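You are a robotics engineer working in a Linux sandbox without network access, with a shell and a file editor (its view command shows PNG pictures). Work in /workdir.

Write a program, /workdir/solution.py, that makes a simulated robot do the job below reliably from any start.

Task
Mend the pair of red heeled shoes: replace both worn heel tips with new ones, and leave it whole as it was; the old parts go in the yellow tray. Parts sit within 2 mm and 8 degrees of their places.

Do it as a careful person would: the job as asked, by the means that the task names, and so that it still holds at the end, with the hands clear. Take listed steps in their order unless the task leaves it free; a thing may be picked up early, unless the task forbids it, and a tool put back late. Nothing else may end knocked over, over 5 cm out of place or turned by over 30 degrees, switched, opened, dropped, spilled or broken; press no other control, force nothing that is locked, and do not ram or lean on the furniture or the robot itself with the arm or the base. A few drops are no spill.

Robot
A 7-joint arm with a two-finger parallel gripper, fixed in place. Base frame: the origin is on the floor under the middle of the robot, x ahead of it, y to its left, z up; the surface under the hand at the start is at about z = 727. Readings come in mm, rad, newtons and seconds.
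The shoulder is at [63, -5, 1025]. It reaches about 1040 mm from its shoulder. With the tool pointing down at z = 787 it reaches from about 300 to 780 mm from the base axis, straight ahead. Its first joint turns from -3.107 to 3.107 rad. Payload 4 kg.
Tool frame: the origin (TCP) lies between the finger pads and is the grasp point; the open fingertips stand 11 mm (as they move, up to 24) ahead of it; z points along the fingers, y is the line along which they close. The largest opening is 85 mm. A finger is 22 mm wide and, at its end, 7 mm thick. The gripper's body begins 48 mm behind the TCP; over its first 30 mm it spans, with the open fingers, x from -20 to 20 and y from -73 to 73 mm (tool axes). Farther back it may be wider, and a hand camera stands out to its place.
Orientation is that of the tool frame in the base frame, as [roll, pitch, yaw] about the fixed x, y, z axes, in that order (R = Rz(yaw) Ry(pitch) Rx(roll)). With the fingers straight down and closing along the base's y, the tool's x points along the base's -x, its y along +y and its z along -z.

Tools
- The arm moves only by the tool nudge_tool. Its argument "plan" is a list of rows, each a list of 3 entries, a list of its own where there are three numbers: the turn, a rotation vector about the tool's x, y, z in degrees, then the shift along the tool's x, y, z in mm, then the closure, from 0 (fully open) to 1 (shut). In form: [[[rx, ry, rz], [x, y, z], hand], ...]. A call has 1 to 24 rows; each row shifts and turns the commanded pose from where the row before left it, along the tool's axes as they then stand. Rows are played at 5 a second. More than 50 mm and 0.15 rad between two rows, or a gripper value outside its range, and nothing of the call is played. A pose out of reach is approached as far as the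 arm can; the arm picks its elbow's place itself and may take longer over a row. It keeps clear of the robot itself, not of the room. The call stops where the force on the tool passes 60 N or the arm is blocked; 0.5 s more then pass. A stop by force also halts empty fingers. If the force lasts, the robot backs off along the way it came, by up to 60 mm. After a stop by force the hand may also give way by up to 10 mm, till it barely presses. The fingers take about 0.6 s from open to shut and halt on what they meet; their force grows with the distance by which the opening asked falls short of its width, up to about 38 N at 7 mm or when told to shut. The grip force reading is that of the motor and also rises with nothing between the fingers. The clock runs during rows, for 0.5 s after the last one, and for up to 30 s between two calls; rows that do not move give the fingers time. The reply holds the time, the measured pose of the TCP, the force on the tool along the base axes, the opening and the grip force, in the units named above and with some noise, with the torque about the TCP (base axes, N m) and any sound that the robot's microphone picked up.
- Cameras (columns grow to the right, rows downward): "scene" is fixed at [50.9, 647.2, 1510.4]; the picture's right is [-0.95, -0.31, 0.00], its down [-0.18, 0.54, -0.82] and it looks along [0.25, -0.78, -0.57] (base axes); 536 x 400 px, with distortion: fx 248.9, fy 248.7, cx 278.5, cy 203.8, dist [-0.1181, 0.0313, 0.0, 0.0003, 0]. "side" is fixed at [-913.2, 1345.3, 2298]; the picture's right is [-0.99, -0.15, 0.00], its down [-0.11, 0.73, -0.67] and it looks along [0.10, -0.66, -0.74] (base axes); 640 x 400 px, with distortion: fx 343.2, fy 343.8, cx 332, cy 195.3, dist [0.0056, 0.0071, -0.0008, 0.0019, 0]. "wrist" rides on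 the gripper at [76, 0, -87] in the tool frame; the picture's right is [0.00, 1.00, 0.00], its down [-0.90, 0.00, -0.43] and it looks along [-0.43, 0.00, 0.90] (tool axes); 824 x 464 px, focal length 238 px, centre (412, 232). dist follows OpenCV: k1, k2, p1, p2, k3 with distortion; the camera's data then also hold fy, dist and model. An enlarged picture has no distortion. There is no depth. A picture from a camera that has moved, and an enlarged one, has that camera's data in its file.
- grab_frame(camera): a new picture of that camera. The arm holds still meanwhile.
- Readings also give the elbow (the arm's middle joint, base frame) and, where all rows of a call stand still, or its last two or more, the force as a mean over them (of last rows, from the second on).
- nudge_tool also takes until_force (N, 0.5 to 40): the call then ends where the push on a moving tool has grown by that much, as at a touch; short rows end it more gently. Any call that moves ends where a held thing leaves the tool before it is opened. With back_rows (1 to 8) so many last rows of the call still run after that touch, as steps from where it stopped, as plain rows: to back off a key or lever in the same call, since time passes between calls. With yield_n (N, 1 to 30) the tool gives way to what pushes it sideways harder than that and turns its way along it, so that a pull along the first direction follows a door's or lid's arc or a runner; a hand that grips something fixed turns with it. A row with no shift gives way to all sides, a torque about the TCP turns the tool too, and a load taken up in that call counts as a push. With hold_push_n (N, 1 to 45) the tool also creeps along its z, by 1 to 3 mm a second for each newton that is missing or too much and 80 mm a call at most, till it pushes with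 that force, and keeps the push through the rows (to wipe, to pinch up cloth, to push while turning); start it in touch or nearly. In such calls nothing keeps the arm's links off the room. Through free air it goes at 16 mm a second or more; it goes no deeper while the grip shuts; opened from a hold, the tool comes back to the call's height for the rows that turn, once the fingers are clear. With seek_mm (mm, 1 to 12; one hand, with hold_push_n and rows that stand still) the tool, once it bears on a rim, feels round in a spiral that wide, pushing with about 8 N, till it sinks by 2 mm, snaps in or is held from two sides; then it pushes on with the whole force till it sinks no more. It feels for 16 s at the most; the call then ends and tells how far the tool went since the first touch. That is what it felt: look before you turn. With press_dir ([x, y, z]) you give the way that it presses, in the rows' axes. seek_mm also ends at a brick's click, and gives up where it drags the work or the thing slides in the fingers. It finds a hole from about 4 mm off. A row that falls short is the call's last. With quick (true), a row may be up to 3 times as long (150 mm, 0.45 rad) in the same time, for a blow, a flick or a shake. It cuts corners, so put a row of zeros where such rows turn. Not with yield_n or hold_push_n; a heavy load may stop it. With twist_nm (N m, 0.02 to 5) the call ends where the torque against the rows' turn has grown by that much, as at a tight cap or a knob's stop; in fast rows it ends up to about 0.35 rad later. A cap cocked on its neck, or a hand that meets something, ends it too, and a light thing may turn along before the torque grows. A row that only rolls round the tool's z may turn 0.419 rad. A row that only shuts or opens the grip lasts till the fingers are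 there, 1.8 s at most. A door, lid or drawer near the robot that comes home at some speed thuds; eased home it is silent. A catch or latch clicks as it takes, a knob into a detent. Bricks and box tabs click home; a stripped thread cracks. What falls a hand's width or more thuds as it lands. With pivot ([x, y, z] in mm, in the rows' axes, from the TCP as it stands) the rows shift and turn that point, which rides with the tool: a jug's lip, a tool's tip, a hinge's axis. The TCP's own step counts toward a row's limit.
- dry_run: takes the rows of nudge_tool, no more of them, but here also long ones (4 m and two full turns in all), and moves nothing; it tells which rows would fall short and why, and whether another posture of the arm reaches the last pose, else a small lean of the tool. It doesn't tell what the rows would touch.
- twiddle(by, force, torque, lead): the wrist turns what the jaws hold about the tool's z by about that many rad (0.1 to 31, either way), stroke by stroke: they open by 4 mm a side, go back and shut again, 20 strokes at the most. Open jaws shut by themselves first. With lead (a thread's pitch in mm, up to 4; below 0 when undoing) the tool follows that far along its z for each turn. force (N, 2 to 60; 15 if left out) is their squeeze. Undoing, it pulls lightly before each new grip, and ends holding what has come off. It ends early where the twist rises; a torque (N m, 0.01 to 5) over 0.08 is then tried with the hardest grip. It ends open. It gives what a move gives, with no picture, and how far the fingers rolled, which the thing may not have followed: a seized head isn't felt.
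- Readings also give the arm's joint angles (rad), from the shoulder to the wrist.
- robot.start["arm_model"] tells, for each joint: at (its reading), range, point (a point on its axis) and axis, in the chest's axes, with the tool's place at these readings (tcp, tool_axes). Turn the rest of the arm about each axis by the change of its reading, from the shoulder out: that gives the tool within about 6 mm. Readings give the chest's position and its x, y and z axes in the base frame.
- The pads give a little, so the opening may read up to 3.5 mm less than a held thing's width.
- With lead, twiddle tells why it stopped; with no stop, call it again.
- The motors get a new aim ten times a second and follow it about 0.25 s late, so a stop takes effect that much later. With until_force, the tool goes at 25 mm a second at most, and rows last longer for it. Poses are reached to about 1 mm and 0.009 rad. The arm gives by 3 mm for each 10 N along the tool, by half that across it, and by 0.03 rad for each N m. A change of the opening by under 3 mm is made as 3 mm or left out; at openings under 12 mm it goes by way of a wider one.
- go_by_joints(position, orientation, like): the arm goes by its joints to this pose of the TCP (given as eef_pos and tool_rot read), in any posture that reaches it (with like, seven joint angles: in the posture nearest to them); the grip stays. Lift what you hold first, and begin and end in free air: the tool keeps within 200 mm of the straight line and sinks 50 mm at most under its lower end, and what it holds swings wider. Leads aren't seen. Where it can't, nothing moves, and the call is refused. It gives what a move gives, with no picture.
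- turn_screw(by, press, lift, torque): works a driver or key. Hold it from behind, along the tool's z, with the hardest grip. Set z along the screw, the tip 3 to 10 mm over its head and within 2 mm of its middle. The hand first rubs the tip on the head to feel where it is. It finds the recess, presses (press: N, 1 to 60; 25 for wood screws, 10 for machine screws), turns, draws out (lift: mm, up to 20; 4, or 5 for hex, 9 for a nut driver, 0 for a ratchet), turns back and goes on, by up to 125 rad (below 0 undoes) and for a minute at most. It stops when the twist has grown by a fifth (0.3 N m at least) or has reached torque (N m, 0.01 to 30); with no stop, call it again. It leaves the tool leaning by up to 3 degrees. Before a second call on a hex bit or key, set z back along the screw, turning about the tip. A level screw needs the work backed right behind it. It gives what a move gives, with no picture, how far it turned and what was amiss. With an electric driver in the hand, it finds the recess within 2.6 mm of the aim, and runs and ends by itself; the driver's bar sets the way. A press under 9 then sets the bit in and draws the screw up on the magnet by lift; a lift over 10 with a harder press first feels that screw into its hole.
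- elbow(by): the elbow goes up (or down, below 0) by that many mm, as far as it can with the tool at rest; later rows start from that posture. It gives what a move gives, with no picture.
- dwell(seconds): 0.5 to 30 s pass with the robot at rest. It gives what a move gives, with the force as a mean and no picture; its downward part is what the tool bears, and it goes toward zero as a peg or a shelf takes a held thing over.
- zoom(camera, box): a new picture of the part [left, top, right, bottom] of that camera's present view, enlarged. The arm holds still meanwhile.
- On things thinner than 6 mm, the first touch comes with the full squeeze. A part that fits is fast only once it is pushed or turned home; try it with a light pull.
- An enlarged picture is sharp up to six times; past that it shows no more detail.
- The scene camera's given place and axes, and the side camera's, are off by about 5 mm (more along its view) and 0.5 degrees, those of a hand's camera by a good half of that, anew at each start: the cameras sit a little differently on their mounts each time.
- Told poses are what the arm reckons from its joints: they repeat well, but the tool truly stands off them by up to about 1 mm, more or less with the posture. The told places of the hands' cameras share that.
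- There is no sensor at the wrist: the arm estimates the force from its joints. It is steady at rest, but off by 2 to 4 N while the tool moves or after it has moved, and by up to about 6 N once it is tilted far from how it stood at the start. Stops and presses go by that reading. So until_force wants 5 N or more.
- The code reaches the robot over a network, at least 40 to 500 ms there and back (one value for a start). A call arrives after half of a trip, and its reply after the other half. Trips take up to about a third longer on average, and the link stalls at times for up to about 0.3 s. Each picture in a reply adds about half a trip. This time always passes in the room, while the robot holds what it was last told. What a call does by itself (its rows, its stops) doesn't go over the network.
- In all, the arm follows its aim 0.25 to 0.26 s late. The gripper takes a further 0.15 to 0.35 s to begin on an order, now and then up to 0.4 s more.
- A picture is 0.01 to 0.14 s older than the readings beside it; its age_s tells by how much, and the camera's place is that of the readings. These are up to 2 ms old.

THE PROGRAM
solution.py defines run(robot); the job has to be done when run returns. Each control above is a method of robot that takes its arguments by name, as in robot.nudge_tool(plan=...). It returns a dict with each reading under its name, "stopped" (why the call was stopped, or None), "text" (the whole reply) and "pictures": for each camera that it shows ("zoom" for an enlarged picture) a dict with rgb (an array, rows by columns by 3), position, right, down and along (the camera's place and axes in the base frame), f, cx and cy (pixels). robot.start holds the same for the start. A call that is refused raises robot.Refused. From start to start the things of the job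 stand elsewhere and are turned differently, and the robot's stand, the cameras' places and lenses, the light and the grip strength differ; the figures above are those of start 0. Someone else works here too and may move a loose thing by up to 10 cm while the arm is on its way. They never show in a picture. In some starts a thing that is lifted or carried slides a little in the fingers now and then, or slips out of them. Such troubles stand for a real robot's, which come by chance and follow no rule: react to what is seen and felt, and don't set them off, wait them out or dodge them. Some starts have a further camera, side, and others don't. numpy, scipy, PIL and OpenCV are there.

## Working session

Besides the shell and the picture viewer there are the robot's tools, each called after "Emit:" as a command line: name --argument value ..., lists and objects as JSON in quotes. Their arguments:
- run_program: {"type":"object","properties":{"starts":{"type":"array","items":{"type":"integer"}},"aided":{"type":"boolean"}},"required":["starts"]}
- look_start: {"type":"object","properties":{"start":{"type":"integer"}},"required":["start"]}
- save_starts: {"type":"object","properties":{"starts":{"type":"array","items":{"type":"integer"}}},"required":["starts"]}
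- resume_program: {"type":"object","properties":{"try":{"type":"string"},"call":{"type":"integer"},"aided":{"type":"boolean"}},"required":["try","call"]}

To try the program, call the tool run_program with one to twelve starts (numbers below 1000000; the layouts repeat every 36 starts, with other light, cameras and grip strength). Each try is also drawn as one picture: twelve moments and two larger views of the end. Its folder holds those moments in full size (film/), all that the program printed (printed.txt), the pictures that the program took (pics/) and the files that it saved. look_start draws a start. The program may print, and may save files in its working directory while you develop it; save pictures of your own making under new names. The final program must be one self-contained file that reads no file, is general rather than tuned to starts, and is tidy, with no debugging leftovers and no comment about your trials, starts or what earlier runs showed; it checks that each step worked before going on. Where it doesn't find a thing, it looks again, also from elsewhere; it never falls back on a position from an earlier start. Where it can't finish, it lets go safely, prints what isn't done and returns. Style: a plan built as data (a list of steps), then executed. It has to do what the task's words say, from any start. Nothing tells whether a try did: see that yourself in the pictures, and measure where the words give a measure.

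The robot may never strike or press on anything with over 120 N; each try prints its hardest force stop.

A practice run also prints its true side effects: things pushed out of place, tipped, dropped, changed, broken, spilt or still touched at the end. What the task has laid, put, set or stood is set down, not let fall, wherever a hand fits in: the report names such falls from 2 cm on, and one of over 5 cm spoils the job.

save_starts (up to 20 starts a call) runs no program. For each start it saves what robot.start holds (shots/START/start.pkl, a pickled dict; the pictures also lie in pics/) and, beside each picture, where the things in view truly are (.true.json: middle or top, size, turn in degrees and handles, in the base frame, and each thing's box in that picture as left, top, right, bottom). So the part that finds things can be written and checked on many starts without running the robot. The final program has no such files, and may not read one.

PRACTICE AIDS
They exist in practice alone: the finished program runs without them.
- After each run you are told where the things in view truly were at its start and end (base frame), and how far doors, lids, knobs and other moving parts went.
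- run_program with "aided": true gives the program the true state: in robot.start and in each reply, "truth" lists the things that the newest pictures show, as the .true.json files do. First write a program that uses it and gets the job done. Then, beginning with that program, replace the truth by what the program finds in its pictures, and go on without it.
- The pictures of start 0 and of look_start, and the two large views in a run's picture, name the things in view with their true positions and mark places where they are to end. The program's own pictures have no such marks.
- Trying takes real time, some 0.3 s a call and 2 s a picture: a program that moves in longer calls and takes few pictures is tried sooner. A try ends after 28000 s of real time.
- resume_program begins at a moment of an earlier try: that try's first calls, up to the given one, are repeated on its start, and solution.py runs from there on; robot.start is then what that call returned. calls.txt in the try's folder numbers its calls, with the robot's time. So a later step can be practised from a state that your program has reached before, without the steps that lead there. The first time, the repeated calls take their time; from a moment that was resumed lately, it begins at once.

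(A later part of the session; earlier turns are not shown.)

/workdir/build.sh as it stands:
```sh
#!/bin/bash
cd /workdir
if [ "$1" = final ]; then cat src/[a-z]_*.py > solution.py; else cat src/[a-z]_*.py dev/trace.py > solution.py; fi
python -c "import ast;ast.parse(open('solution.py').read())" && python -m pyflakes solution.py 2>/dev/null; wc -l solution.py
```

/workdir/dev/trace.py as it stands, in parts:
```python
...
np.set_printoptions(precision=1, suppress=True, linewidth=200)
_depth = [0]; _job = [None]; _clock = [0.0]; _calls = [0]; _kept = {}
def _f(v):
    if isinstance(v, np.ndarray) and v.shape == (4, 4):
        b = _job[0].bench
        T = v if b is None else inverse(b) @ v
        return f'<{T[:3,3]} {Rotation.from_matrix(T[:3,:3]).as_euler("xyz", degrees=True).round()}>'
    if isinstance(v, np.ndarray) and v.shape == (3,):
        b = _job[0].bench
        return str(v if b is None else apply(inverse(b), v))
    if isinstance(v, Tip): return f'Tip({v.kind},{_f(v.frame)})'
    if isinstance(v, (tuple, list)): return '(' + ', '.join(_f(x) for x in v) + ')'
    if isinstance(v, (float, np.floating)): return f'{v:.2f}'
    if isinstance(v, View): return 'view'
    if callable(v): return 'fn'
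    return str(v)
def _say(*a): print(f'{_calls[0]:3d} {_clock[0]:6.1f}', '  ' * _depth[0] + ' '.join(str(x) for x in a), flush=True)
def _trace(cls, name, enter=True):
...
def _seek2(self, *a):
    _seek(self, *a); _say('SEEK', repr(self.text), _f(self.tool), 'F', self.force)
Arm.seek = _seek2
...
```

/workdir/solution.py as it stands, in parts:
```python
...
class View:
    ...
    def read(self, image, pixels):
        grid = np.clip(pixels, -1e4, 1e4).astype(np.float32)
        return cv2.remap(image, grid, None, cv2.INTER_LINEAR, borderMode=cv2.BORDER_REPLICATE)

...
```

Emit:
run_program --starts '[0,2]'

```text
start 0: the program ran to its end; ended at 174 s after 106 calls; force stops 0; side effects: none; picture: runs/010_start0/film.png
truly, at the start (base frame, mm): black heel tip middle [481.0, 397.0, 737.0], turned -137.0 degrees; black heel tip middle [561.0, 347.0, 736.0], turned -11.0 degrees; worn heel tip middle [490.0, 86.0, 867.0], turned 3.0 degrees; worn heel tip middle [485.0, 190.0, 867.0], turned 3.0 degrees; scrap top [520.0, -60.0, 731.0], turned -87.0 degrees; blue centre cleat middle [416.0, 452.0, 745.0], turned -87.0 degrees; short orange stud middle [414.0, 498.0, 747.0], turned -87.0 degrees; short orange stud middle [411.0, 544.0, 747.0], turned -87.0 degrees
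truly, at the end (base frame, mm): black heel tip middle [490.0, 86.0, 867.0], turned 3.0 degrees; black heel tip middle [485.0, 190.0, 867.0], turned 3.0 degrees; worn heel tip middle [547.0, -60.0, 741.0], turned 3.0 degrees; worn heel tip middle [487.0, -64.0, 741.0], turned 3.0 degrees; scrap top [520.0, -60.0, 731.0], turned -87.0 degrees; yellow tray middle [520.0, -60.0, 741.0], turned -87.0 degrees; blue centre cleat middle [416.0, 452.0, 745.0], turned -87.0 degrees; short orange stud middle [414.0, 498.0, 747.0], turned -87.0 degrees
 20. ] [   1.    5. -139.]>)
 84  129.9     look_closely Tip(new,<[  8.5 257.2  20. ] [   1.    5. -139.]>)
 87  131.9           find_tip <[  8.5 257.   20. ] [  -2.    2. -140.]> agree 0.97 tone 4.44
 87  131.9       examine new [  8.5 257.2  20. ] -> Tip(new,<[  8.5 257.   20. ] [  -2.    2. -140.]>)
 87  131.9     look_closely -> Tip(new,<[  8.5 257.   20. ] [  -2.    2. -140.]>)
 87  131.9   search -> Tip(new,<[  8.5 257.   20. ] [  -2.    2. -140.]>)
 87  131.9   pick_up Tip(new,<[  8.5 257.   20. ] [  -2.    2. -140.]>) fn
 87  131.9     grasp_to_seat 0.01 46.00 [ 0.   0.  15.9] lean 0 yaw 90 w 34 0.0s
 90  137.8         find_tip <[  7.2 258.   19.5] [   1.   -1. -140.]> agree 0.94 tone 4.29
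 90  137.8     examine new [  8.6 257.3  15.5] -> Tip(new,<[  7.2 258.   19.5] [   1.   -1. -140.]>)
 90  137.8     close_on new <[  7.2 258.   19.5] [   1.   -1. -140.]> <[-494.8 -109.2 -710.9] [180.   0.  87.]> 34.00
 93  143.1       held [-0.4 -0.8 15.9] [ -0.1  -0.1 -90.2] w 32.9
 95  145.1         find_held moved (1.32, 0.02) agree 0.86
 95  145.1     measure_held -> True
 95  145.1       held [-0.1  0.2 15.1] [ -0.2   0.4 -89.5] w 32.9
 95  145.1   insert -1
 98  153.8     read_heel -1 -> (bare, <[ -0.5 -50.8 149.7] [0. 0. 0.]>)
 99  153.8         find_held moved (0.34, 0.00) agree 0.86
 99  153.8     measure_held -> True
 99  153.8       held [-0.3  0.2 15.4] [  0.    0.4 -89.5] w 32.9
101  164.7       ! stopped in row 3: it sank and bears again, or is held from two sides; the commanded pose i ['heard: snap'] F [0.2 0.9 1. ] w 34.1 <[ -1.2 -50.5 164.9] [179.  -0.  89.]> aim z 14.94
101  164.7     SEEK "time: 164.7\neef_pos: [489.4, 87.1, 891.6]\ntool_rot: [3.126, -0.003, 1.619]\ncontact_force: [0.2, 0.9, 1.0]\nmean force: [-0.05, 0.75, 8.97]\ntorque: [0.02, -0.08, 0.18]\ngrip_width: 34.1\ngripper_force: 38.1\njoint angles: [-0.044, 0.497, -0.344, 1.78, 0.209, 0.883, 1.227]\nelbow: [258.9, -14.1, 1396.0]\njoints allow a turn about the tool's z of: [5.585, -2.618]\nthe tool went since the first touch: [-0.5, 0.1, -8.2]\nchest position: [0.0, 0.0, 1024.7]\nchest axes: [[1.0, 0.0, 0.0], [0.0, 1.0, 0.0], [0.0, 0.0, 1.0]]\nheard: snap\nstopped in row 3: it sank and bears again, or is held from two sides; the commanded pose is now the measured one" <[ -1.2 -50.5 164.9] [179.  -0.  89.]> F [0.2 0.9 1. ]
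105  171.9   read_heel -1 -> (new, <[ -0.8 -51.7 149.8] [-0. -1. -0.]>)
105  171.9 clear_hands
Both heels have new tips, and the worn ones are in the yellow tray.

start 2: the program ran to its end; ended at 168 s after 106 calls; force stops 0; side effects: none; picture: runs/010_start2/film.png
truly, at the start (base frame, mm): black heel tip middle [480.0, 88.0, 737.0], turned 178.0 degrees; black heel tip middle [573.0, 280.0, 737.0], turned 69.0 degrees; worn heel tip middle [633.0, 56.0, 867.0], turned 49.0 degrees; worn heel tip middle [555.0, 125.0, 867.0], turned 49.0 degrees; scrap top [759.0, -25.0, 731.0], turned -41.0 degrees; blue centre cleat middle [320.0, 259.0, 745.0], turned -41.0 degrees; short orange stud middle [285.0, 289.0, 747.0], turned -41.0 degrees
truly, at the end (base frame, mm): black heel tip middle [555.0, 125.0, 867.0], turned 49.0 degrees; black heel tip middle [633.0, 57.0, 867.0], turned 49.0 degrees; worn heel tip middle [773.0, -2.0, 740.0], turned 49.0 degrees; worn heel tip middle [735.0, -53.0, 741.0], turned 49.0 degrees; scrap top [759.0, -25.0, 731.0], turned -41.0 degrees; yellow tray middle [759.0, -25.0, 741.0], turned -41.0 degrees; blue centre cleat middle [320.0, 259.0, 745.0], turned -41.0 degrees; short orange stud middle [285.0, 289.0, 747.0], turned -41.0 degrees
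 new [124. 140.  14.] -> Tip(new,<[128.3 141.1  18.9] [-0.  2. 20.]>)
 81  123.5     look_closely Tip(new,<[128.3 141.1  18.9] [-0.  2. 20.]>)
 84  125.8           find_tip <[128.  141.3  19.9] [ 0.  3. 21.]> agree 0.96 tone 4.46
 84  125.8       examine new [128.3 141.1  18.9] -> Tip(new,<[128.  141.3  19.9] [ 0.  3. 21.]>)
 84  125.8     look_closely -> Tip(new,<[128.  141.3  19.9] [ 0.  3. 21.]>)
 84  125.8   search -> Tip(new,<[128.  141.3  19.9] [ 0.  3. 21.]>)
 84  125.8   pick_up Tip(new,<[128.  141.3  19.9] [ 0.  3. 21.]>) fn
 84  125.8     grasp_to_seat 1.85 46.00 [ 0.   8.  15.2] lean 20 yaw 90 w 34 0.1s
 89  135.5         find_tip <[128.  142.4  19.9] [-1.  1. 21.]> agree 0.89 tone 4.08
 89  135.5     examine new [127.8 141.2  15.4] -> Tip(new,<[128.  142.4  19.9] [-1.  1. 21.]>)
 89  135.5     close_on new <[128.  142.4  19.9] [-1.  1. 21.]> <[-456.1  391.1 -712.2] [180.  20.  41.]> 34.00
 92  141.3       held [-2.1  0.2 17.3] [ 16.  -15.4 -89.1] w 32.5
 94  143.3         find_held moved (0.65, 0.01) agree 0.85
 94  143.3     measure_held -> True
 94  143.3       held [-1.9  0.1 16.7] [ 15.7 -16.1 -89. ] w 32.5
 94  143.3   insert -1
 98  150.9     read_heel -1 -> (bare, <[ -0.3 -51.2 149.2] [ 0. -0.  1.]>)
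 99  150.9         find_held moved (0.29, 0.00) agree 0.84
 99  150.9     measure_held -> True
 99  150.9       held [-2.1  0.1 16.9] [ 15.9 -16.1 -89. ] w 32.5
101  158.4       ! stopped in row 3: it sank and bears again, or is held from two sides; the commanded pose i ['heard: snap'] F [0.2 0.6 1.5] w 34.0 <[  0.1 -42.4 164. ] [-179.   23.   90.]> aim z 15.28
101  158.4     SEEK "time: 158.4\neef_pos: [626.9, 62.8, 891.4]\ntool_rot: [-3.131, 0.398, 2.416]\ncontact_force: [0.2, 0.6, 1.5]\nmean force: [-1.82, -0.54, 11.83]\ntorque: [0.04, 0.28, -0.01]\ngrip_width: 34.0\ngripper_force: 44.5\njoint angles: [-0.08, 0.728, -0.628, 1.56, 0.949, 1.009, 1.475]\nelbow: [335.9, -28.7, 1340.9]\njoints allow a turn about the tool's z of: [6.109, -1.745]\nthe tool went since the first touch: [-0.5, 0.8, -10.1]\nchest position: [0.1, -0.0, 1024.8]\nchest axes: [[1.0, 0.0, 0.0], [0.0, 1.0, 0.0], [0.0, 0.0, 1.0]]\nheard: snap\nstopped in row 3: it sank and bears again, or is held from two sides; the commanded pose is now the measured one" <[  0.1 -42.4 164. ] [-179.   23.   90.]> F [0.2 0.6 1.5]
105  166.4   read_heel -1 -> (new, <[  0.5 -51.8 149.5] [-0. -0. -0.]>)
105  166.4 clear_hands
Both heels have new tips, and the worn ones are in the yellow tray.
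```

View /workdir/runs/010_start2/film.png

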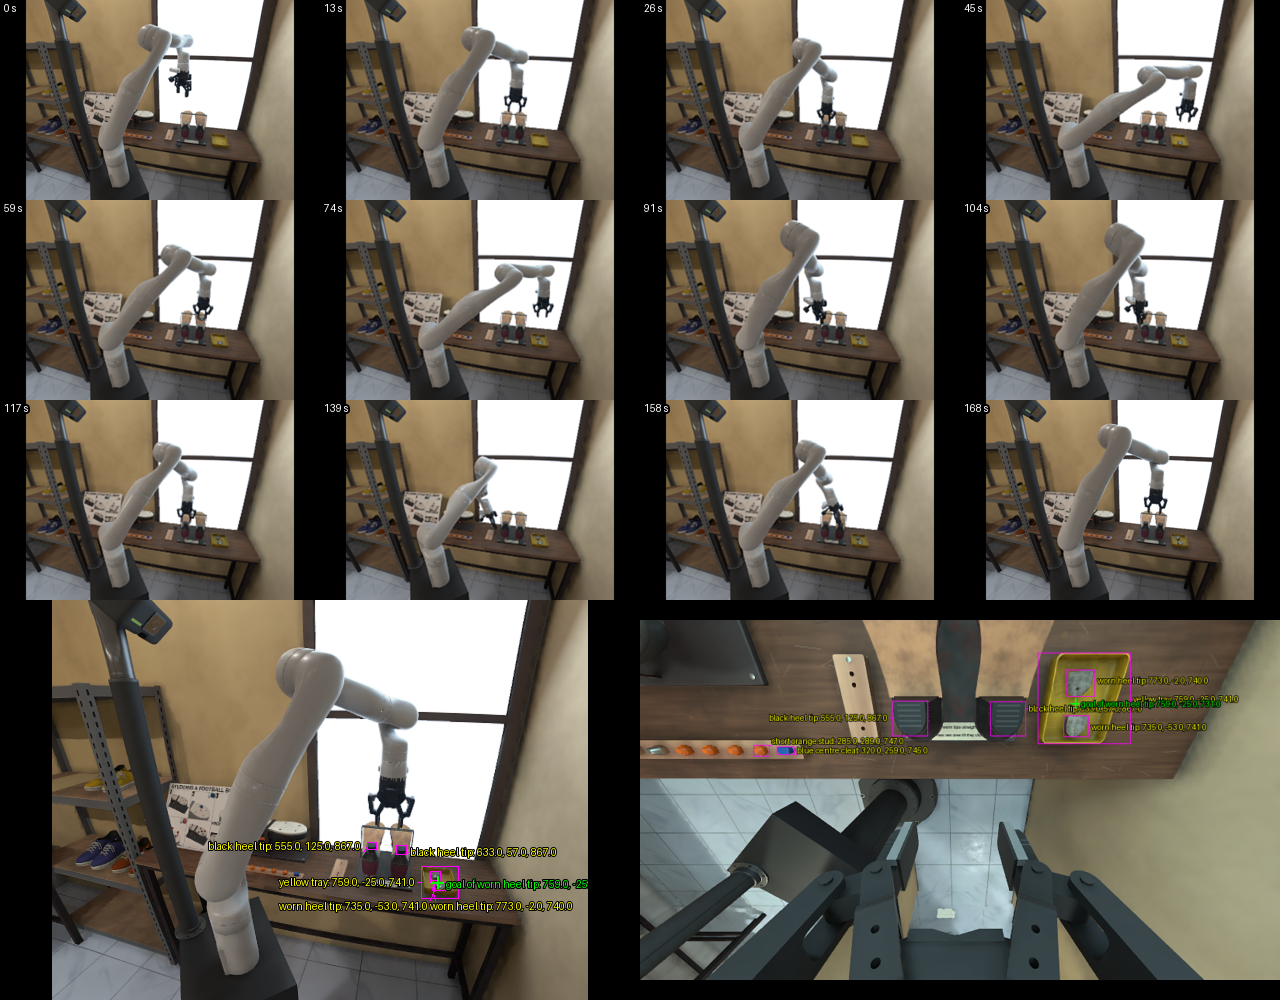

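```bash
cd /workdir; python - <<'E'
p='/workdir/dev/trace.py'; s=open(p).read()
s=s.replace("for x in a), flush=True)","for x in a), file=_log, flush=True)")
s=s.replace("_depth = [0];","_log = open('log.txt', 'w'); _print = print\ndef print(*a, **k):\n    _print(*a, **k)\n    if 'file' not in k: _print('##', *a, file=_log)\n_depth = [0];")
s=s.replace("_say('SEEK', repr(self.text),","_say('SEEK', [l for l in self.text.splitlines() if l.startswith(('the tool went', 'stopped', 'heard', 'mean'))],")
s=s.replace("<{T[:3,3]} {Rot","<{T[:3,3]} {Rot")
open(p,'w').write(s)
E
./build.sh; ls runs/010_start2; cp solution.py dev/sol_v1.py
```

```text
1555 solution.py
calls.txt
data.pkl
film
film.png
pics
printed.txt
solution.py
```

Emit:
run_program --starts '[1,3,4,5,6,7,8,9,10,11,12,13]'

```text
start 1: the program ran to its end; ended at 212 s after 127 calls; force stops 0; side effects: none; picture: runs/011_start1/film.png
truly, at the start (base frame, mm): black heel tip middle [630.0, 77.0, 733.0], turned 178.0 degrees; black heel tip middle [541.0, 39.0, 733.0], turned 76.0 degrees; worn heel tip middle [599.0, -112.0, 863.0], turned -2.0 degrees; worn heel tip middle [602.0, -8.0, 863.0], turned -2.0 degrees; scrap top [616.0, -261.0, 727.0], turned -92.0 degrees
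truly, at the end (base frame, mm): black heel tip middle [599.0, -112.0, 863.0], turned -2.0 degrees; black heel tip middle [603.0, -8.0, 863.0], turned -2.0 degrees; worn heel tip middle [644.0, -262.0, 738.0], turned -2.0 degrees; worn heel tip middle [585.0, -260.0, 738.0], turned -2.0 degrees; scrap top [616.0, -261.0, 727.0], turned -92.0 degrees; yellow tray middle [616.0, -261.0, 737.0], turned -92.0 degrees; blue centre cleat middle [556.0, 258.0, 742.0], turned -92.0 degrees; short orange stud middle [558.0, 304.0, 743.0], turned -92.0 degrees
Both heels have new tips, and the worn ones are in the yellow tray.

start 3: the program ran to its end; ended at 144 s after 106 calls; force stops 0; side effects: none; picture: runs/011_start3/film.png
truly, at the start (base frame, mm): black heel tip middle [564.0, 191.0, 749.0], turned -35.0 degrees; black heel tip middle [488.0, -30.0, 749.0], turned 34.0 degrees; worn heel tip middle [551.0, -122.0, 878.0], turned -6.0 degrees; worn heel tip middle [561.0, -19.0, 878.0], turned -6.0 degrees; scrap top [559.0, -272.0, 743.0], turned -96.0 degrees; blue centre cleat middle [531.0, 251.0, 757.0], turned -96.0 degrees; short orange stud middle [536.0, 296.0, 759.0], turned -96.0 degrees; short orange stud middle [540.0, 342.0, 759.0], turned -96.0 degrees; short orange stud middle [544.0, 388.0, 759.0], turned -96.0 degrees; short orange stud middle [549.0, 434.0, 759.0], turned -96.0 degrees
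truly, at the end (base frame, mm): black heel tip middle [562.0, -19.0, 878.0], turned -6.0 degrees; black heel tip middle [552.0, -122.0, 878.0], turned -6.0 degrees; worn heel tip middle [588.0, -273.0, 753.0], turned -6.0 degrees; worn heel tip middle [529.0, -267.0, 753.0], turned -5.0 degrees; scrap top [559.0, -272.0, 743.0], turned -96.0 degrees; yellow tray middle [559.0, -272.0, 753.0], turned -96.0 degrees; blue centre cleat middle [531.0, 251.0, 757.0], turned -96.0 degrees; short orange stud middle [536.0, 296.0, 759.0], turned -96.0 degrees
Both heels have new tips, and the worn ones are in the yellow tray.

start 4: the program ran to its end; ended at 145 s after 106 calls; force stops 0; side effects: none; picture: runs/011_start4/film.png
truly, at the start (base frame, mm): black heel tip middle [521.0, 230.0, 747.0], turned -102.0 degrees; black heel tip middle [683.0, 213.0, 747.0], turned 51.0 degrees; worn heel tip middle [538.0, -80.0, 877.0], turned -3.0 degrees; worn heel tip middle [544.0, 24.0, 877.0], turned -3.0 degrees; scrap top [553.0, -229.0, 741.0], turned -93.0 degrees
truly, at the end (base frame, mm): black heel tip middle [539.0, -80.0, 877.0], turned -3.0 degrees; black heel tip middle [544.0, 24.0, 877.0], turned -3.0 degrees; worn heel tip middle [581.0, -230.0, 751.0], turned -3.0 degrees; worn heel tip middle [521.0, -226.0, 751.0], turned -3.0 degrees; scrap top [553.0, -229.0, 741.0], turned -93.0 degrees; yellow tray middle [553.0, -229.0, 751.0], turned -93.0 degrees; blue centre cleat middle [503.0, 291.0, 756.0], turned -93.0 degrees; short orange stud middle [505.0, 337.0, 757.0], turned -93.0 degrees
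Both heels have new tips, and the worn ones are in the yellow tray.

start 5: the program ran to its end; ended at 286 s after 170 calls; force stops 0; side effects: none; picture: runs/011_start5/film.png
truly, at the start (base frame, mm): black heel tip middle [495.0, -114.0, 733.0], turned 5.0 degrees; black heel tip middle [462.0, -173.0, 733.0], turned 109.0 degrees; worn heel tip middle [422.0, -299.0, 862.0], turned -47.0 degrees; worn heel tip middle [498.0, -227.0, 862.0], turned -47.0 degrees; scrap top [330.0, -416.0, 726.0], turned -137.0 degrees; yellow tray middle [330.0, -416.0, 736.0], turned -137.0 degrees
truly, at the end (base frame, mm): black heel tip middle [498.0, -227.0, 862.0], turned -47.0 degrees; black heel tip middle [423.0, -299.0, 864.0], turned -47.0 degrees; worn heel tip middle [355.0, -434.0, 737.0], turned -136.0 degrees; worn heel tip middle [313.0, -391.0, 737.0], turned -137.0 degrees; scrap top [330.0, -416.0, 726.0], turned -137.0 degrees; yellow tray middle [330.0, -416.0, 736.0], turned -137.0 degrees; blue centre cleat middle [653.0, -5.0, 741.0], turned -137.0 degrees; short orange stud middle [686.0, 27.0, 742.0], turned -137.0 degrees
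Trying again: the tip is no longer where it lay.
Trying again: the arm did not get through (out of reach).
Trying again: the arm did not get through (out of reach).
Trying again: the arm did not get through (out of reach).
Trying again: the arm did not get through (out of reach).
Trying again: the arm did not get through (out of reach).
Trying again: the arm did not get through (out of reach).
Trying again: the arm did not get through (out of reach).
Not done: fit a new tip on the right heel (the arm did not get through (out of reach)).

start 6: the program ran to its end; ended at 258 s after 133 calls; force stops 0; side effects: none; picture: runs/011_start6/film.png
truly, at the start (base frame, mm): black heel tip middle [569.0, -138.0, 735.0], turned -128.0 degrees; black heel tip middle [627.0, 99.0, 735.0], turned -24.0 degrees; worn heel tip middle [668.0, -126.0, 865.0], turned 39.0 degrees; worn heel tip middle [602.0, -45.0, 865.0], turned 39.0 degrees; scrap top [778.0, -227.0, 729.0], turned -51.0 degrees
truly, at the end (base frame, mm): black heel tip middle [603.0, -45.0, 866.0], turned 39.0 degrees; black heel tip middle [668.0, -126.0, 865.0], turned 39.0 degrees; worn heel tip middle [757.0, -238.0, 738.0], turned -141.0 degrees; worn heel tip middle [805.0, -217.0, 738.0], turned 130.0 degrees; scrap top [778.0, -227.0, 729.0], turned -51.0 degrees; yellow tray middle [778.0, -227.0, 739.0], turned -51.0 degrees; blue centre cleat middle [392.0, 126.0, 744.0], turned -51.0 degrees; short orange stud middle [363.0, 161.0, 745.0], turned -51.0 degrees
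Trying again: the worn tip did not come off in the fingers.
Trying again: the worn tip did not come off in the fingers.
Both heels have new tips, and the worn ones are in the yellow tray.

start 7: the program ran to its end; ended at 193 s after 107 calls; force stops 0; side effects: none; picture: runs/011_start7/film.png
truly, at the start (base frame, mm): black heel tip middle [558.0, 312.0, 750.0], turned -23.0 degrees; black heel tip middle [635.0, 374.0, 750.0], turned -176.0 degrees; worn heel tip middle [573.0, 30.0, 879.0], turned 5.0 degrees; worn heel tip middle [564.0, 133.0, 879.0], turned 5.0 degrees; scrap top [608.0, -116.0, 743.0], turned -85.0 degrees; blue centre cleat middle [485.0, 392.0, 758.0], turned -85.0 degrees; yellow tray middle [608.0, -116.0, 753.0], turned -85.0 degrees; short orange stud middle [481.0, 438.0, 759.0], turned -85.0 degrees
truly, at the end (base frame, mm): black heel tip middle [564.0, 133.0, 879.0], turned 5.0 degrees; black heel tip middle [573.0, 30.0, 880.0], turned 5.0 degrees; worn heel tip middle [634.0, -115.0, 754.0], turned 5.0 degrees; worn heel tip middle [578.0, -119.0, 754.0], turned 5.0 degrees; scrap top [608.0, -116.0, 743.0], turned -85.0 degrees; yellow tray middle [608.0, -116.0, 753.0], turned -85.0 degrees; blue centre cleat middle [485.0, 392.0, 758.0], turned -85.0 degrees; short orange stud middle [481.0, 438.0, 759.0], turned -85.0 degrees
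Both heels have new tips, and the worn ones are in the yellow tray.

start 8: the program ran to its end; ended at 212 s after 126 calls; force stops 0; side effects: none; picture: runs/011_start8/film.png
truly, at the start (base frame, mm): black heel tip middle [392.0, 434.0, 732.0], turned -72.0 degrees; black heel tip middle [275.0, 533.0, 732.0], turned -100.0 degrees; worn heel tip middle [488.0, 288.0, 862.0], turned 45.0 degrees; worn heel tip middle [415.0, 362.0, 862.0], turned 45.0 degrees; scrap top [607.0, 198.0, 726.0], turned -45.0 degrees; yellow tray middle [607.0, 198.0, 736.0], turned -45.0 degrees
truly, at the end (base frame, mm): black heel tip middle [415.0, 362.0, 862.0], turned 45.0 degrees; black heel tip middle [488.0, 288.0, 862.0], turned 44.0 degrees; worn heel tip middle [624.0, 214.0, 736.0], turned 44.0 degrees; worn heel tip middle [580.0, 172.0, 736.0], turned 45.0 degrees; scrap top [607.0, 198.0, 726.0], turned -45.0 degrees; yellow tray middle [607.0, 198.0, 736.0], turned -45.0 degrees; blue centre cleat middle [189.0, 512.0, 740.0], turned -45.0 degrees; short orange stud middle [157.0, 544.0, 742.0], turned -45.0 degrees
Both heels have new tips, and the worn ones are in the yellow tray.

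start 9: the program ran to its end; ended at 204 s after 118 calls; force stops 0; side effects: none; picture: runs/011_start9/film.png
truly, at the start (base frame, mm): black heel tip middle [206.0, 376.0, 733.0], turned -26.0 degrees; black heel tip middle [159.0, 600.0, 733.0], turned 111.0 degrees; worn heel tip middle [357.0, 352.0, 862.0], turned 51.0 degrees; worn heel tip middle [277.0, 418.0, 862.0], turned 51.0 degrees; scrap top [485.0, 276.0, 726.0], turned -39.0 degrees
truly, at the end (base frame, mm): black heel tip middle [357.0, 353.0, 863.0], turned 51.0 degrees; black heel tip middle [277.0, 419.0, 862.0], turned 51.0 degrees; worn heel tip middle [500.0, 301.0, 737.0], turned -39.0 degrees; worn heel tip middle [462.0, 249.0, 737.0], turned 50.0 degrees; scrap top [485.0, 276.0, 726.0], turned -39.0 degrees; yellow tray middle [485.0, 276.0, 736.0], turned -39.0 degrees; blue centre cleat middle [37.0, 544.0, 741.0], turned -39.0 degrees; short orange stud middle [1.0, 573.0, 742.0], turned -39.0 degrees
Both heels have new tips, and the worn ones are in the yellow tray.

start 10: the program ran to its end; ended at 150 s after 105 calls; force stops 0; side effects: none; picture: runs/011_start10/film.png
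truly, at the start (base frame, mm): black heel tip middle [495.0, 87.0, 737.0], turned -102.0 degrees; black heel tip middle [589.0, 222.0, 739.0], turned 80.0 degrees; worn heel tip middle [555.0, 51.0, 868.0], turned -1.0 degrees; worn heel tip middle [557.0, 155.0, 868.0], turned -1.0 degrees; scrap top [574.0, -98.0, 732.0], turned -91.0 degrees; yellow tray middle [574.0, -98.0, 742.0], turned -91.0 degrees
truly, at the end (base frame, mm): black heel tip middle [555.0, 51.0, 868.0], turned -1.0 degrees; black heel tip middle [557.0, 155.0, 868.0], turned -1.0 degrees; worn heel tip middle [604.0, -98.0, 742.0], turned -1.0 degrees; worn heel tip middle [543.0, -97.0, 742.0], turned -1.0 degrees; scrap top [574.0, -98.0, 732.0], turned -91.0 degrees; yellow tray middle [574.0, -98.0, 742.0], turned -91.0 degrees; blue centre cleat middle [506.0, 421.0, 747.0], turned -91.0 degrees; short orange stud middle [507.0, 467.0, 748.0], turned -91.0 degrees
Both heels have new tips, and the worn ones are in the yellow tray.

start 11: the program ran to its end; ended at 255 s after 149 calls; force stops 0; side effects: none; picture: runs/011_start11/film.png
truly, at the start (base frame, mm): black heel tip middle [577.0, 321.0, 745.0], turned -58.0 degrees; black heel tip middle [600.0, 108.0, 746.0], turned -155.0 degrees; worn heel tip middle [662.0, 93.0, 875.0], turned 6.0 degrees; worn heel tip middle [652.0, 196.0, 875.0], turned 6.0 degrees; scrap top [699.0, -53.0, 740.0], turned -84.0 degrees; blue centre cleat middle [570.0, 454.0, 754.0], turned -84.0 degrees; short orange stud middle [566.0, 500.0, 756.0], turned -84.0 degrees
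truly, at the end (base frame, mm): black heel tip middle [653.0, 196.0, 875.0], turned 6.0 degrees; black heel tip middle [663.0, 93.0, 875.0], turned 6.0 degrees; worn heel tip middle [728.0, -50.0, 750.0], turned 6.0 degrees; worn heel tip middle [669.0, -56.0, 750.0], turned 6.0 degrees; scrap top [699.0, -53.0, 740.0], turned -84.0 degrees; yellow tray middle [699.0, -53.0, 750.0], turned -84.0 degrees; blue centre cleat middle [570.0, 454.0, 754.0], turned -84.0 degrees; short orange stud middle [566.0, 500.0, 756.0], turned -84.0 degrees
Trying again: the worn tip did not come off in the fingers.
Trying again: the worn tip did not come off in the fingers.
Both heels have new tips, and the worn ones are in the yellow tray.

start 12: the program ran to its end; ended at 200 s after 131 calls; force stops 0; side effects: none; picture: runs/011_start12/film.png
truly, at the start (base frame, mm): black heel tip middle [549.0, 24.0, 748.0], turned -140.0 degrees; black heel tip middle [531.0, 111.0, 749.0], turned 100.0 degrees; worn heel tip middle [609.0, -19.0, 879.0], turned 0.0 degrees; worn heel tip middle [609.0, 85.0, 879.0], turned 0.0 degrees; scrap top [633.0, -167.0, 743.0], turned -90.0 degrees
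truly, at the end (base frame, mm): black heel tip middle [610.0, -19.0, 879.0], turned 0.0 degrees; black heel tip middle [609.0, 85.0, 879.0], turned 0.0 degrees; worn heel tip middle [662.0, -166.0, 753.0], turned 0.0 degrees; worn heel tip middle [603.0, -166.0, 753.0], turned 0.0 degrees; scrap top [633.0, -167.0, 743.0], turned -90.0 degrees; yellow tray middle [633.0, -167.0, 753.0], turned -90.0 degrees; blue centre cleat middle [551.0, 349.0, 758.0], turned -90.0 degrees; short orange stud middle [551.0, 395.0, 759.0], turned -90.0 degrees
Both heels have new tips, and the worn ones are in the yellow tray.

start 13: the program ran to its end; ended at 190 s after 106 calls; force stops 0; side effects: none; picture: runs/011_start13/film.png
truly, at the start (base frame, mm): black heel tip middle [588.0, -279.0, 746.0], turned -156.0 degrees; black heel tip middle [606.0, -130.0, 746.0], turned -83.0 degrees; worn heel tip middle [350.0, -356.0, 876.0], turned -40.0 degrees; worn heel tip middle [417.0, -277.0, 876.0], turned -40.0 degrees; scrap top [272.0, -484.0, 740.0], turned -130.0 degrees; blue centre cleat middle [545.0, -39.0, 754.0], turned -130.0 degrees; short orange stud middle [575.0, -3.0, 756.0], turned -130.0 degrees; short orange stud middle [605.0, 32.0, 756.0], turned -130.0 degrees; short orange stud middle [634.0, 67.0, 756.0], turned -130.0 degrees; short orange stud middle [664.0, 102.0, 756.0], turned -130.0 degrees
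truly, at the end (base frame, mm): black heel tip middle [350.0, -357.0, 876.0], turned -40.0 degrees; black heel tip middle [417.0, -277.0, 876.0], turned -40.0 degrees; worn heel tip middle [298.0, -500.0, 750.0], turned -130.0 degrees; worn heel tip middle [252.0, -461.0, 750.0], turned -130.0 degrees; scrap top [272.0, -484.0, 740.0], turned -130.0 degrees; yellow tray middle [272.0, -484.0, 750.0], turned -130.0 degrees; blue centre cleat middle [545.0, -39.0, 754.0], turned -130.0 degrees; short orange stud middle [575.0, -3.0, 756.0], turned -130.0 degrees
Both heels have new tips, and the worn ones are in the yellow tray.
```

```bash
cd /workdir; sed -n '/search new/,$p' runs/011_start5/log.txt | grep -vE 'find_tip|measure_held|look_closely|search ->' | cut -c1-230 | head -70
```

```text
 54   88.4   search new
 57   94.5     examine new [-74. 132.  14.] -> Tip(new,<[-83.6 126.9  19. ] [-0. -0. 52.]>)
 60   97.4       examine new [-70.  62.  14.] -> Tip(new,<[-63.9  62.6  19.4] [ -1.   2. 155.]>)
 61   97.4       examine new [-83.6 126.9  19. ] -> Tip(new,<[-83.6 127.7  19.9] [-2.  3. 52.]>)
 61   97.4   pick_up Tip(new,<[-83.6 127.7  19.9] [-2.  3. 52.]>) fn
 61   97.4     grasp_to_seat 0.01 46.00 [ 0.   0.  15.9] lean 0 yaw 90 w 34 0.0s
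 64  107.3     examine new [-83.7 127.4  15.4] -> Tip(new,<[-84.7 126.9  19.7] [ 1.  0. 52.]>)
 64  107.3     close_on new <[-84.7 126.9  19.7] [ 1.  0. 52.]> <[-508.1 -152.9 -705.7] [180.   0. 136.]> 34.00
 67  112.8       held [ 0.1 -0.7 16.2] [ -0.   -0.2 -90.2] w 32.3
 69  114.9         find_held moved (0.86, 0.01) agree 0.85
 69  114.9       held [ 0.   0.  16.6] [ -0.7   0.4 -90.1] w 32.3
 69  114.9   insert 1
 72  120.8     read_heel 1 -> (bare, <[ -1.   51.9 148.9] [0. 0. 0.]>)
 73  120.8         find_held moved (0.27, 0.01) agree 0.85
 73  120.8       held [ 0.1  0.  16.4] [ -0.4   0.7 -90.1] w 32.3
 75  128.4       ! stopped in row 3: it sank and bears again, or is held from two sides; the commanded pose i ['heard: snap'] F [ 0.8 -1.1 -2.2] w 34.1 <[ -0.3  51.3 164.9] [180.  -1.  90.]> aim z 15.07
 75  128.4     SEEK ['mean force: [-1.46, -0.43, 10.77]', 'the tool went since the first touch: [0.4, -0.3, -8.5]', 'heard: snap', 'stopped in row 3: it sank and bears again, or is held from two sides; the commanded pose is now th
 79  135.5   read_heel 1 -> (new, <[ -0.1  51.6 148.4] [-0. -0.  0.]>)
 79  135.5 fit_new_tip -1
 79  135.5   search new
 82  137.5     examine new [ -12. -182.   14.] -> None
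 83  137.5     examine new [-72.  60.  14.] -> Tip(new,<[-64.3  63.   20.2] [  1.   5. 156.]>)
 86  140.3       examine new [-64.3  63.   20.2] -> Tip(new,<[-64.4  62.9  20. ] [  1.   3. 156.]>)
 86  140.3   pick_up Tip(new,<[-64.4  62.9  20. ] [  1.   3. 156.]>) fn
 86  140.3     grasp_to_seat 1.09 46.00 [ 9.1  0.  15.1] lean 15 yaw 0 w 34 0.1s
 89  149.6     examine new [-64.3  62.7  15.5] -> Tip(new,<[-60.2  62.3  18.7] [ 138.  -17. -107.]>)
 89  149.6     grasp_to_seat inf None None 0.0s
 89  149.6     grasp_to_move 11.26 45.97 [  0.   22.4 -13.5] lean 90 yaw 90 w 34 0.8s
 94  163.5     examine new [-57.   62.4  21.8] -> None
## Trying again: the tip is no longer where it lay.
 94  163.5 fit_new_tip -1
 94  163.5   search new
 98  169.7     examine new [-66.  30.  14.] -> Tip(new,<[-67.5  32.7  16.8] [ 35.   1. 132.]>)
101  171.8       examine new [-67.5  32.7  16.8] -> Tip(new,<[-67.8  32.7  17.8] [ 36.   0. 131.]>)
101  171.8   pick_up Tip(new,<[-67.8  32.7  17.8] [ 36.   0. 131.]>) fn
101  171.8     grasp_to_seat inf None None 0.0s
101  171.8     grasp_to_move 3.26 45.97 [ 0.  16.4  9.2] lean 75 yaw -90 w 34 0.8s
104  179.9     examine new [-69.8  31.   14.2] -> Tip(new,<[-67.8  32.9  17. ] [ 35.   0. 131.]>)
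104  179.9     close_on new <[-67.8  32.9  17. ] [ 35.   0. 131.]> <[-520.  -141.6 -712.4] [180. -75. -44.]> 33.97
107  186.0       held [-4.9 -0.6 18. ] [57.9 58.2 75.8] w 32.3
109  188.2         find_held moved (0.81, 0.02) agree 0.83
109  188.2       held [-5.2 -0.1 18.6] [57.6 57.4 75.9] w 31.9
109  188.2   lay_aside
111  192.0         find_held moved (0.54, 0.02) agree 0.84
111  192.0       held [-4.8 -0.1 18.2] [58.5 57.6 75.4] w 32.3
111  192.0     place_on_bench 3.53 44.30 <[-63.8 236.   35.7] [179. -40.  47.]> 0.1s
113  197.1     set_down <[-63.8 236.   35.7] [179. -40.  47.]> 44.30
117  204.8   search new
120  208.5     examine new [-64. 240.  14.] -> Tip(new,<[-58.1 241.8  17.2] [ 35.   0. 137.]>)
123  210.7       examine new [-58.1 241.8  17.2] -> Tip(new,<[-57.9 241.9  17.4] [ 35.   1. 137.]>)
123  210.7   pick_up Tip(new,<[-57.9 241.9  17.4] [ 35.   1. 137.]>) fn
123  210.7     grasp_to_seat 1.75 46.00 [ 0.   8.  15.2] lean 20 yaw -90 w 34 0.0s
126  216.7     examine new [-59.6 239.9  13.7] -> Tip(new,<[-59.6 240.7  16.3] [ 36.   2. 138.]>)
126  216.7     close_on new <[-59.6 240.7  16.3] [ 36.   2. 138.]> <[-513.9 -147.4 -706.3] [180. -20. -44.]> 34.00
129  222.3       held [ 2.3 -0.  17.4] [15.9 15.5 89.1] w 32.8
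131  224.3         find_held moved (0.95, 0.03) agree 0.87
131  224.3       held [ 1.9  0.1 18.2] [15.9 13.7 89.1] w 32.8
131  224.3   insert -1
134  232.8     read_heel -1 -> (bare, <[ -0.3 -53.2 148.6] [ 0.  0. -0.]>)
135  232.8         find_held moved (0.32, 0.02) agree 0.85
135  232.8       held [ 2.1  0.1 17.9] [17.1 13.7 89.1] w 32.8
137  243.0       ! stopped in row 3: it sank and bears again, or is held from two sides; the commanded pose i [] F [ 0.2  0.1 -1.3] w 34.1 <[  0.2 -43.3 165. ] [179. -23. -91.]> aim z 14.50
137  243.0     SEEK ['mean force: [0.0, 0.36, 15.91]', 'the tool went since the first touch: [1.2, 1.1, -7.5]', 'stopped in row 3: it sank and bears again, or is held from two sides; the commanded pose is now the measured one'] <[
139  246.9   press_home -1
## Trying again: the arm did not get through (out of reach).
145  259.8 fit_new_tip -1
145  259.8   press_home -1
## Trying again: the arm did not get through (out of reach).
149  263.7 fit_new_tip -1
149  263.7   press_home -1
```

```bash
cd /workdir; for s in 6 11; do sed -n '1,/search new/p' runs/011_start$s/log.txt | grep -E '!|##|pull_off|read_heel|grasp_to|  held|place_in' | cut -c1-200; echo; done; grep -h SEEK runs/011_*/log.txt | sed -e 's/stopped in row 3: //' -e 's/; the commanded pose is now the measured one//' -e 's/the tool went since the first touch//' | cut -c1-220
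```

```text
 15   20.6     read_heel 1 view -> (worn, <[  0.   52.  149.8] [0. 0. 0.]>)
 15   20.6     read_heel -1 view -> (worn, <[  0.  -52.  149.8] [0. 0. 0.]>)
 15   20.6   pull_off 1
 15   20.6     grasp_to_seat 0.00 46.00 [ 0.   0.  15.9] lean 0 yaw -90 w 34 0.0s
 20   31.5       held [-0.8 -0.1 16.3] [ 0.3  0.1 90.2] w 34.0
 21   35.5       ! None ['heard: pop'] F [-0.4 -0.3 -0.7] w 34.0 <[  0.2  51.2 210.9] [180.  -0. -90.]> aim z -0.25
 24   39.0       held [ 0.6  0.2 14.9] [-0.2 -0.6 90.5] w 34.0
 24   39.0     place_in_tray 0.23 46.00 <[  50.4 -199.9   40.5] [166. -10.   1.]> 0.0s
 34   54.2   pull_off -1
 34   54.2     grasp_to_seat 0.00 46.00 [ 3.   0.  15.9] lean 0 yaw 180 w 34 0.0s
 40   69.1       held [ 2.5  0.2 15.9] [   0.     0.3 -179.8] w 34.0
 41   73.6       ! stopped in row 16: the arm was blocked; the commanded pose is now the measured one [] F [ 2.2  0.7 -5.4] w 34.0 <[  2.8 -52.6 167.9] [ 179.   -2. -180.]> aim z 42.55
 46   84.5     read_heel -1 -> (worn, <[  0.  -52.  149.8] [0. 0. 0.]>)
## Trying again: the worn tip did not come off in the fingers.
 46   84.5   pull_off -1
 46   84.5     grasp_to_seat 0.00 46.00 [ 3.   0.  15.9] lean 0 yaw 180 w 34 0.0s
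 52   97.9       held [ 3.1  0.  15.9] [  -0.2   -0.1 -179.9] w 34.0
 53  102.4       ! stopped in row 16: the arm was blocked; the commanded pose is now the measured one [] F [ 3.   0.9 -3.8] w 34.0 <[  3.3 -52.4 167.6] [ 179.   -1. -180.]> aim z 43.13
 58  113.2     read_heel -1 -> (worn, <[  0.  -52.  149.8] [0. 0. 0.]>)
## Trying again: the worn tip did not come off in the fingers.
 58  113.2   pull_off -1
 58  113.2     grasp_to_seat 0.00 46.00 [ 3.   0.  15.9] lean 0 yaw 180 w 34 0.0s
 64  127.0       held [ 2.9  0.2 16.2] [  -0.2   -0.1 -180. ] w 34.0
 65  131.0       ! None ['heard: pop'] F [-0.7  0.  -0.5] w 34.0 <[  3.1 -52.  210.5] [180.   0. 180.]> aim z 0.27
 69  137.7       held [ 4.4 -0.1 12.6] [  5.6   1.3 179.8] w 34.0
 69  137.7     place_in_tray 0.36 46.00 <[  -8.6 -197.3   37.2] [173.  -4.   0.]> 0.0s

 15   18.3     read_heel 1 view -> (worn, <[  0.   52.  149.8] [0. 0. 0.]>)
 15   18.3     read_heel -1 view -> (worn, <[  0.  -52.  149.8] [0. 0. 0.]>)
 15   18.3   pull_off 1
 15   18.3     grasp_to_seat 0.00 46.00 [ 3.   0.  15.9] lean 0 yaw 0 w 34 0.0s
 20   27.3       held [-3.3 -0.6 15.5] [0.1 0.1 0.2] w 34.0
 21   31.8       ! stopped in row 16: the arm was blocked; the commanded pose is now the measured one [] F [ 3.3 -1.1 -2.8] w 34.0 <[  3.   52.2 168.2] [179.   1.  -0.]> aim z 42.29
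 25   37.3     read_heel 1 -> (worn, <[  0.   52.  149.8] [0. 0. 0.]>)
## Trying again: the worn tip did not come off in the fingers.
 25   37.3   pull_off 1
 25   37.3     grasp_to_seat 0.00 46.00 [ 3.   0.  15.9] lean 0 yaw 0 w 34 0.0s
 30   45.7       held [-3.  -0.4 15.7] [-0.2  0.2 -0.1] w 34.0
 31   50.1       ! stopped in row 16: the arm was blocked; the commanded pose is now the measured one [] F [ 2.7 -0.6 -3.1] w 34.0 <[  3.5  51.9 166.8] [179.   1.   0.]> aim z 43.73
 35   55.7     read_heel 1 -> (worn, <[  0.   52.  149.8] [0. 0. 0.]>)
## Trying again: the worn tip did not come off in the fingers.
 35   55.7   pull_off 1
 35   55.7     grasp_to_seat 0.00 46.00 [ 3.   0.  15.9] lean 0 yaw 0 w 34 0.0s
 40   63.8       held [-3.  -0.3 16.6] [-0.1  0.   0.1] w 34.0
 41   67.7       ! None ['heard: pop'] F [ 0.3 -1.7 -1.3] w 34.0 <[  3.2  51.9 210.5] [-180.    0.    0.]> aim z 0.39
 44   70.1       held [-2.4 -0.4 11. ] [-1.1 -5.7  0. ] w 34.0
 44   70.1     place_in_tray 0.00 46.00 <[  -7.  -201.    36.8] [180.   0.   0.]> 0.0s
 54   85.1   pull_off -1
 54   85.1     grasp_to_seat 0.00 46.00 [ 3.   0.  15.9] lean 0 yaw 0 w 34 0.0s
 59   94.7       held [-3.  -0.5 16.3] [ 0.1  0.1 -0. ] w 34.0
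 60   98.7       ! None ['heard: pop'] F [-0.1 -1.7 -0.1] w 34.0 <[  2.9 -52.5 210.3] [180.  -0.   0.]> aim z 0.59
 63  100.4       held [-2.3 -0.3 14. ] [-0.4 -5.2  0.1] w 34.0
 63  100.4     place_in_tray 0.00 46.00 <[  53.  -201.    39.8] [180.   0.   0.]> 0.0s

 75  119.0     SEEK ['mean force: [-0.35, 1.27, 10.93]', ': [0.2, -0.3, -8.3]', 'heard: snap', 'it sank and bears again, or is held from two sides'] <[ -0.4  48.4 164.8] [179.   6. -90.]> F [-1.2 -0.2  2.4]
122  202.4     SEEK ['mean force: [-0.02, 1.53, 12.39]', ': [-0.1, -0.3, -8.9]', 'heard: snap', 'it sank and bears again, or is held from two sides'] <[ -0.3 -54.5 164.7] [180.   6. -90.]> F [-0.1  1.6  1.4]
 74  106.5     SEEK ['mean force: [0.07, -0.72, 10.19]', ': [-2.0, 0.8, -11.4]', 'heard: snap', 'it sank and bears again, or is held from two sides'] <[  6.4  51.8 164.9] [-180.   10.    0.]> F [-2.7 -0.3  1.8]
100  141.0     SEEK ['mean force: [-1.98, -1.37, 13.39]', ': [0.0, 0.6, -9.7]', 'heard: snap', 'it sank and bears again, or is held from two sides'] <[  0.5 -50.3 164.8] [-179.    6.   90.]> F [-2.3 -3.6  1.7]
 94  151.2     SEEK ['mean force: [-2.5, -1.59, 12.31]', ': [-0.1, -0.5, -8.1]', 'heard: snap', 'it sank and bears again, or is held from two sides'] <[ -0.1  51.4 164.6] [-180.   -0.   90.]> F [-2.  -1.5  3.7]
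144  247.7     SEEK ['mean force: [-2.18, -1.19, 11.27]', ': [-0.8, -0.2, -10.9]', 'heard: snap', 'it sank and bears again, or is held from two sides'] <[  2.5 -52.8 165.1] [-180.   -1.   -0.]> F [-3.2 -0.7  2.9]
 80  119.7     SEEK ['mean force: [0.18, -0.77, 9.15]', ': [0.3, -0.2, -8.5]', 'heard: snap', 'it sank and bears again, or is held from two sides'] <[  0.3  54.9 164.9] [-180.   10.   90.]> F [ 1.  -0.8  1.6]
126  191.2     SEEK ['mean force: [-1.21, -0.65, 11.86]', ': [0.8, -0.2, -8.1]', 'heard: snap', 'it sank and bears again, or is held from two sides'] <[  0.2 -50.  164.7] [-180.    6.   90.]> F [-2.  -1.2  2.4]
 74  128.4     SEEK ['mean force: [-1.51, 1.19, 15.74]', ': [-1.3, -0.6, -7.5]', 'heard: snap', 'it sank and bears again, or is held from two sides'] <[ -0.5  43.2 165.1] [-179.   22.  -89.]> F [-0.6  0.9  0.2]
101  180.3     SEEK ['mean force: [-0.05, 1.23, 9.45]', ': [-0.9, -1.4, -8.9]', 'heard: snap', 'it sank and bears again, or is held from two sides'] <[ -0.  -62.3 164.9] [-180.  -27.   90.]> F [-1.4  2.1 -0.6]
 74   95.8     SEEK ['mean force: [-2.3, -0.62, 11.24]', ': [0.0, 0.6, -10.6]', 'heard: snap', 'it sank and bears again, or is held from two sides'] <[  3.1  50.9 165.5] [-179.    2.    0.]> F [-2.8 -1.2  0.7]
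100  132.0     SEEK ['mean force: [-2.2, 0.42, 12.54]', ': [-0.5, 0.2, -7.9]', 'heard: snap', 'it sank and bears again, or is held from two sides'] <[ -6.6 -52.6 165. ] [-180.   28.  180.]> F [-2.8 -2.5 -0.2]
 77  103.9     SEEK ['mean force: [-3.11, 0.51, 9.86]', ': [-1.7, 0.3, -12.0]', 'heard: snap', 'it sank and bears again, or is held from two sides'] <[ -3.   51.7 163.6] [180. -18.   0.]> F [-3.4 -0.8  1. ]
101  138.8     SEEK ['mean force: [-2.24, 0.02, 13.45]', ': [-0.1, 0.2, -10.1]', 'heard: snap', 'it sank and bears again, or is held from two sides'] <[  2.2 -52.2 166. ] [180.  -0.   0.]> F [-2.3 -1.3  0.7]
 75  128.4     SEEK ['mean force: [-1.46, -0.43, 10.77]', ': [0.4, -0.3, -8.5]', 'heard: snap', 'it sank and bears again, or is held from two sides'] <[ -0.3  51.3 164.9] [180.  -1.  90.]> F [ 0.8 -1.1 -2.2]
137  243.0     SEEK ['mean force: [0.0, 0.36, 15.91]', ': [1.2, 1.1, -7.5]', 'it sank and bears again, or is held from two sides'] <[  0.2 -43.3 165. ] [179. -23. -91.]> F [ 0.2  0.1 -1.3]
100  195.6     SEEK ['mean force: [-1.37, -0.28, 15.73]', ': [-0.5, -0.2, -11.2]', 'heard: snap', 'it sank and bears again, or is held from two sides'] <[  2.2  51.5 165. ] [-179.   -2.    0.]> F [-1.3 -2.9  1.2]
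127  244.9     SEEK ['mean force: [-2.79, -0.29, 10.9]', ': [-0.4, -0.4, -9.4]', 'heard: snap', 'it sank and bears again, or is held from two sides'] <[ -5.9 -51.8 163.9] [-179.   23. -180.]> F [-3.1 -1.   3. ]
 75  127.6     SEEK ['mean force: [-0.63, -1.81, 11.47]', ': [0.4, 0.1, -7.4]', 'heard: snap', 'it sank and bears again, or is held from two sides'] <[ -0.3  48.7 165.5] [180.  -6.  90.]> F [ 0.4 -2.1  2.3]
102  181.7     SEEK ['mean force: [-1.5, 0.22, 11.81]', ': [0.8, 0.8, -8.3]', 'heard: snap', 'it sank and bears again, or is held from two sides'] <[  0.6 -44.6 164.9] [-179.   23.   90.]> F [-2.1  0.7  0.9]
 97  158.5     SEEK ['mean force: [-0.14, -0.23, 12.49]', ': [0.0, 0.2, -7.9]', 'heard: snap', 'it sank and bears again, or is held from two sides'] <[  1.3  53.5 165.7] [-179.    6.   90.]> F [1.3 1.3 2.1]
121  202.1     SEEK ['mean force: [-2.92, 1.4, 12.22]', ': [0.1, -0.1, -7.1]', 'heard: snap', 'it sank and bears again, or is held from two sides'] <[  0.9 -48.6 164.8] [-180.   12.   90.]> F [-0.4  1.3  1.6]
 76  126.5     SEEK ['mean force: [1.37, 0.3, 7.46]', ': [0.0, -0.5, -3.9]'] <[  0.2  44.8 168.6] [180. -15.  90.]> F [-4.1  4.1  9.7]
113  195.1     SEEK ['mean force: [0.57, 0.13, 11.64]', ': [2.5, -1.9, -10.8]', 'heard: snap', 'it sank and bears again, or is held from two sides'] <[  0.8 -60.  164.4] [179.  20. -90.]> F [ 1.4  1.2 -0.2]
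```

```bash
cd /workdir; sed -n '18,23p' runs/011_start11/calls.txt; sed -n '136,146p' runs/011_start5/calls.txt; cat > solution.py <<'E'
import numpy as np
def run(robot):
    print(robot.start['text'][-400:])
    for k in range(14):
        r = robot.nudge_tool(plan=[[[0,0,0],[0,0,-2.5],1]]*2)
        print(k, r['eef_pos'], r['tool_rot'], r['contact_force'], r['stopped'], [l for l in r['text'].splitlines() if 'heard' in l])
E
```

```text
18 23.6 s nudge_tool
19 25.4 s nudge_tool
20 27.3 s nudge_tool
21 31.8 s nudge_tool
22 34.0 s nudge_tool
23 36.1 s nudge_tool
136 235.9 s nudge_tool
137 243.0 s nudge_tool
138 244.7 s nudge_tool
139 246.9 s nudge_tool
140 248.7 s nudge_tool
141 255.1 s nudge_tool
142 256.8 s nudge_tool
143 257.8 s nudge_tool
144 258.8 s nudge_tool
145 259.8 s nudge_tool
146 260.8 s nudge_tool
```

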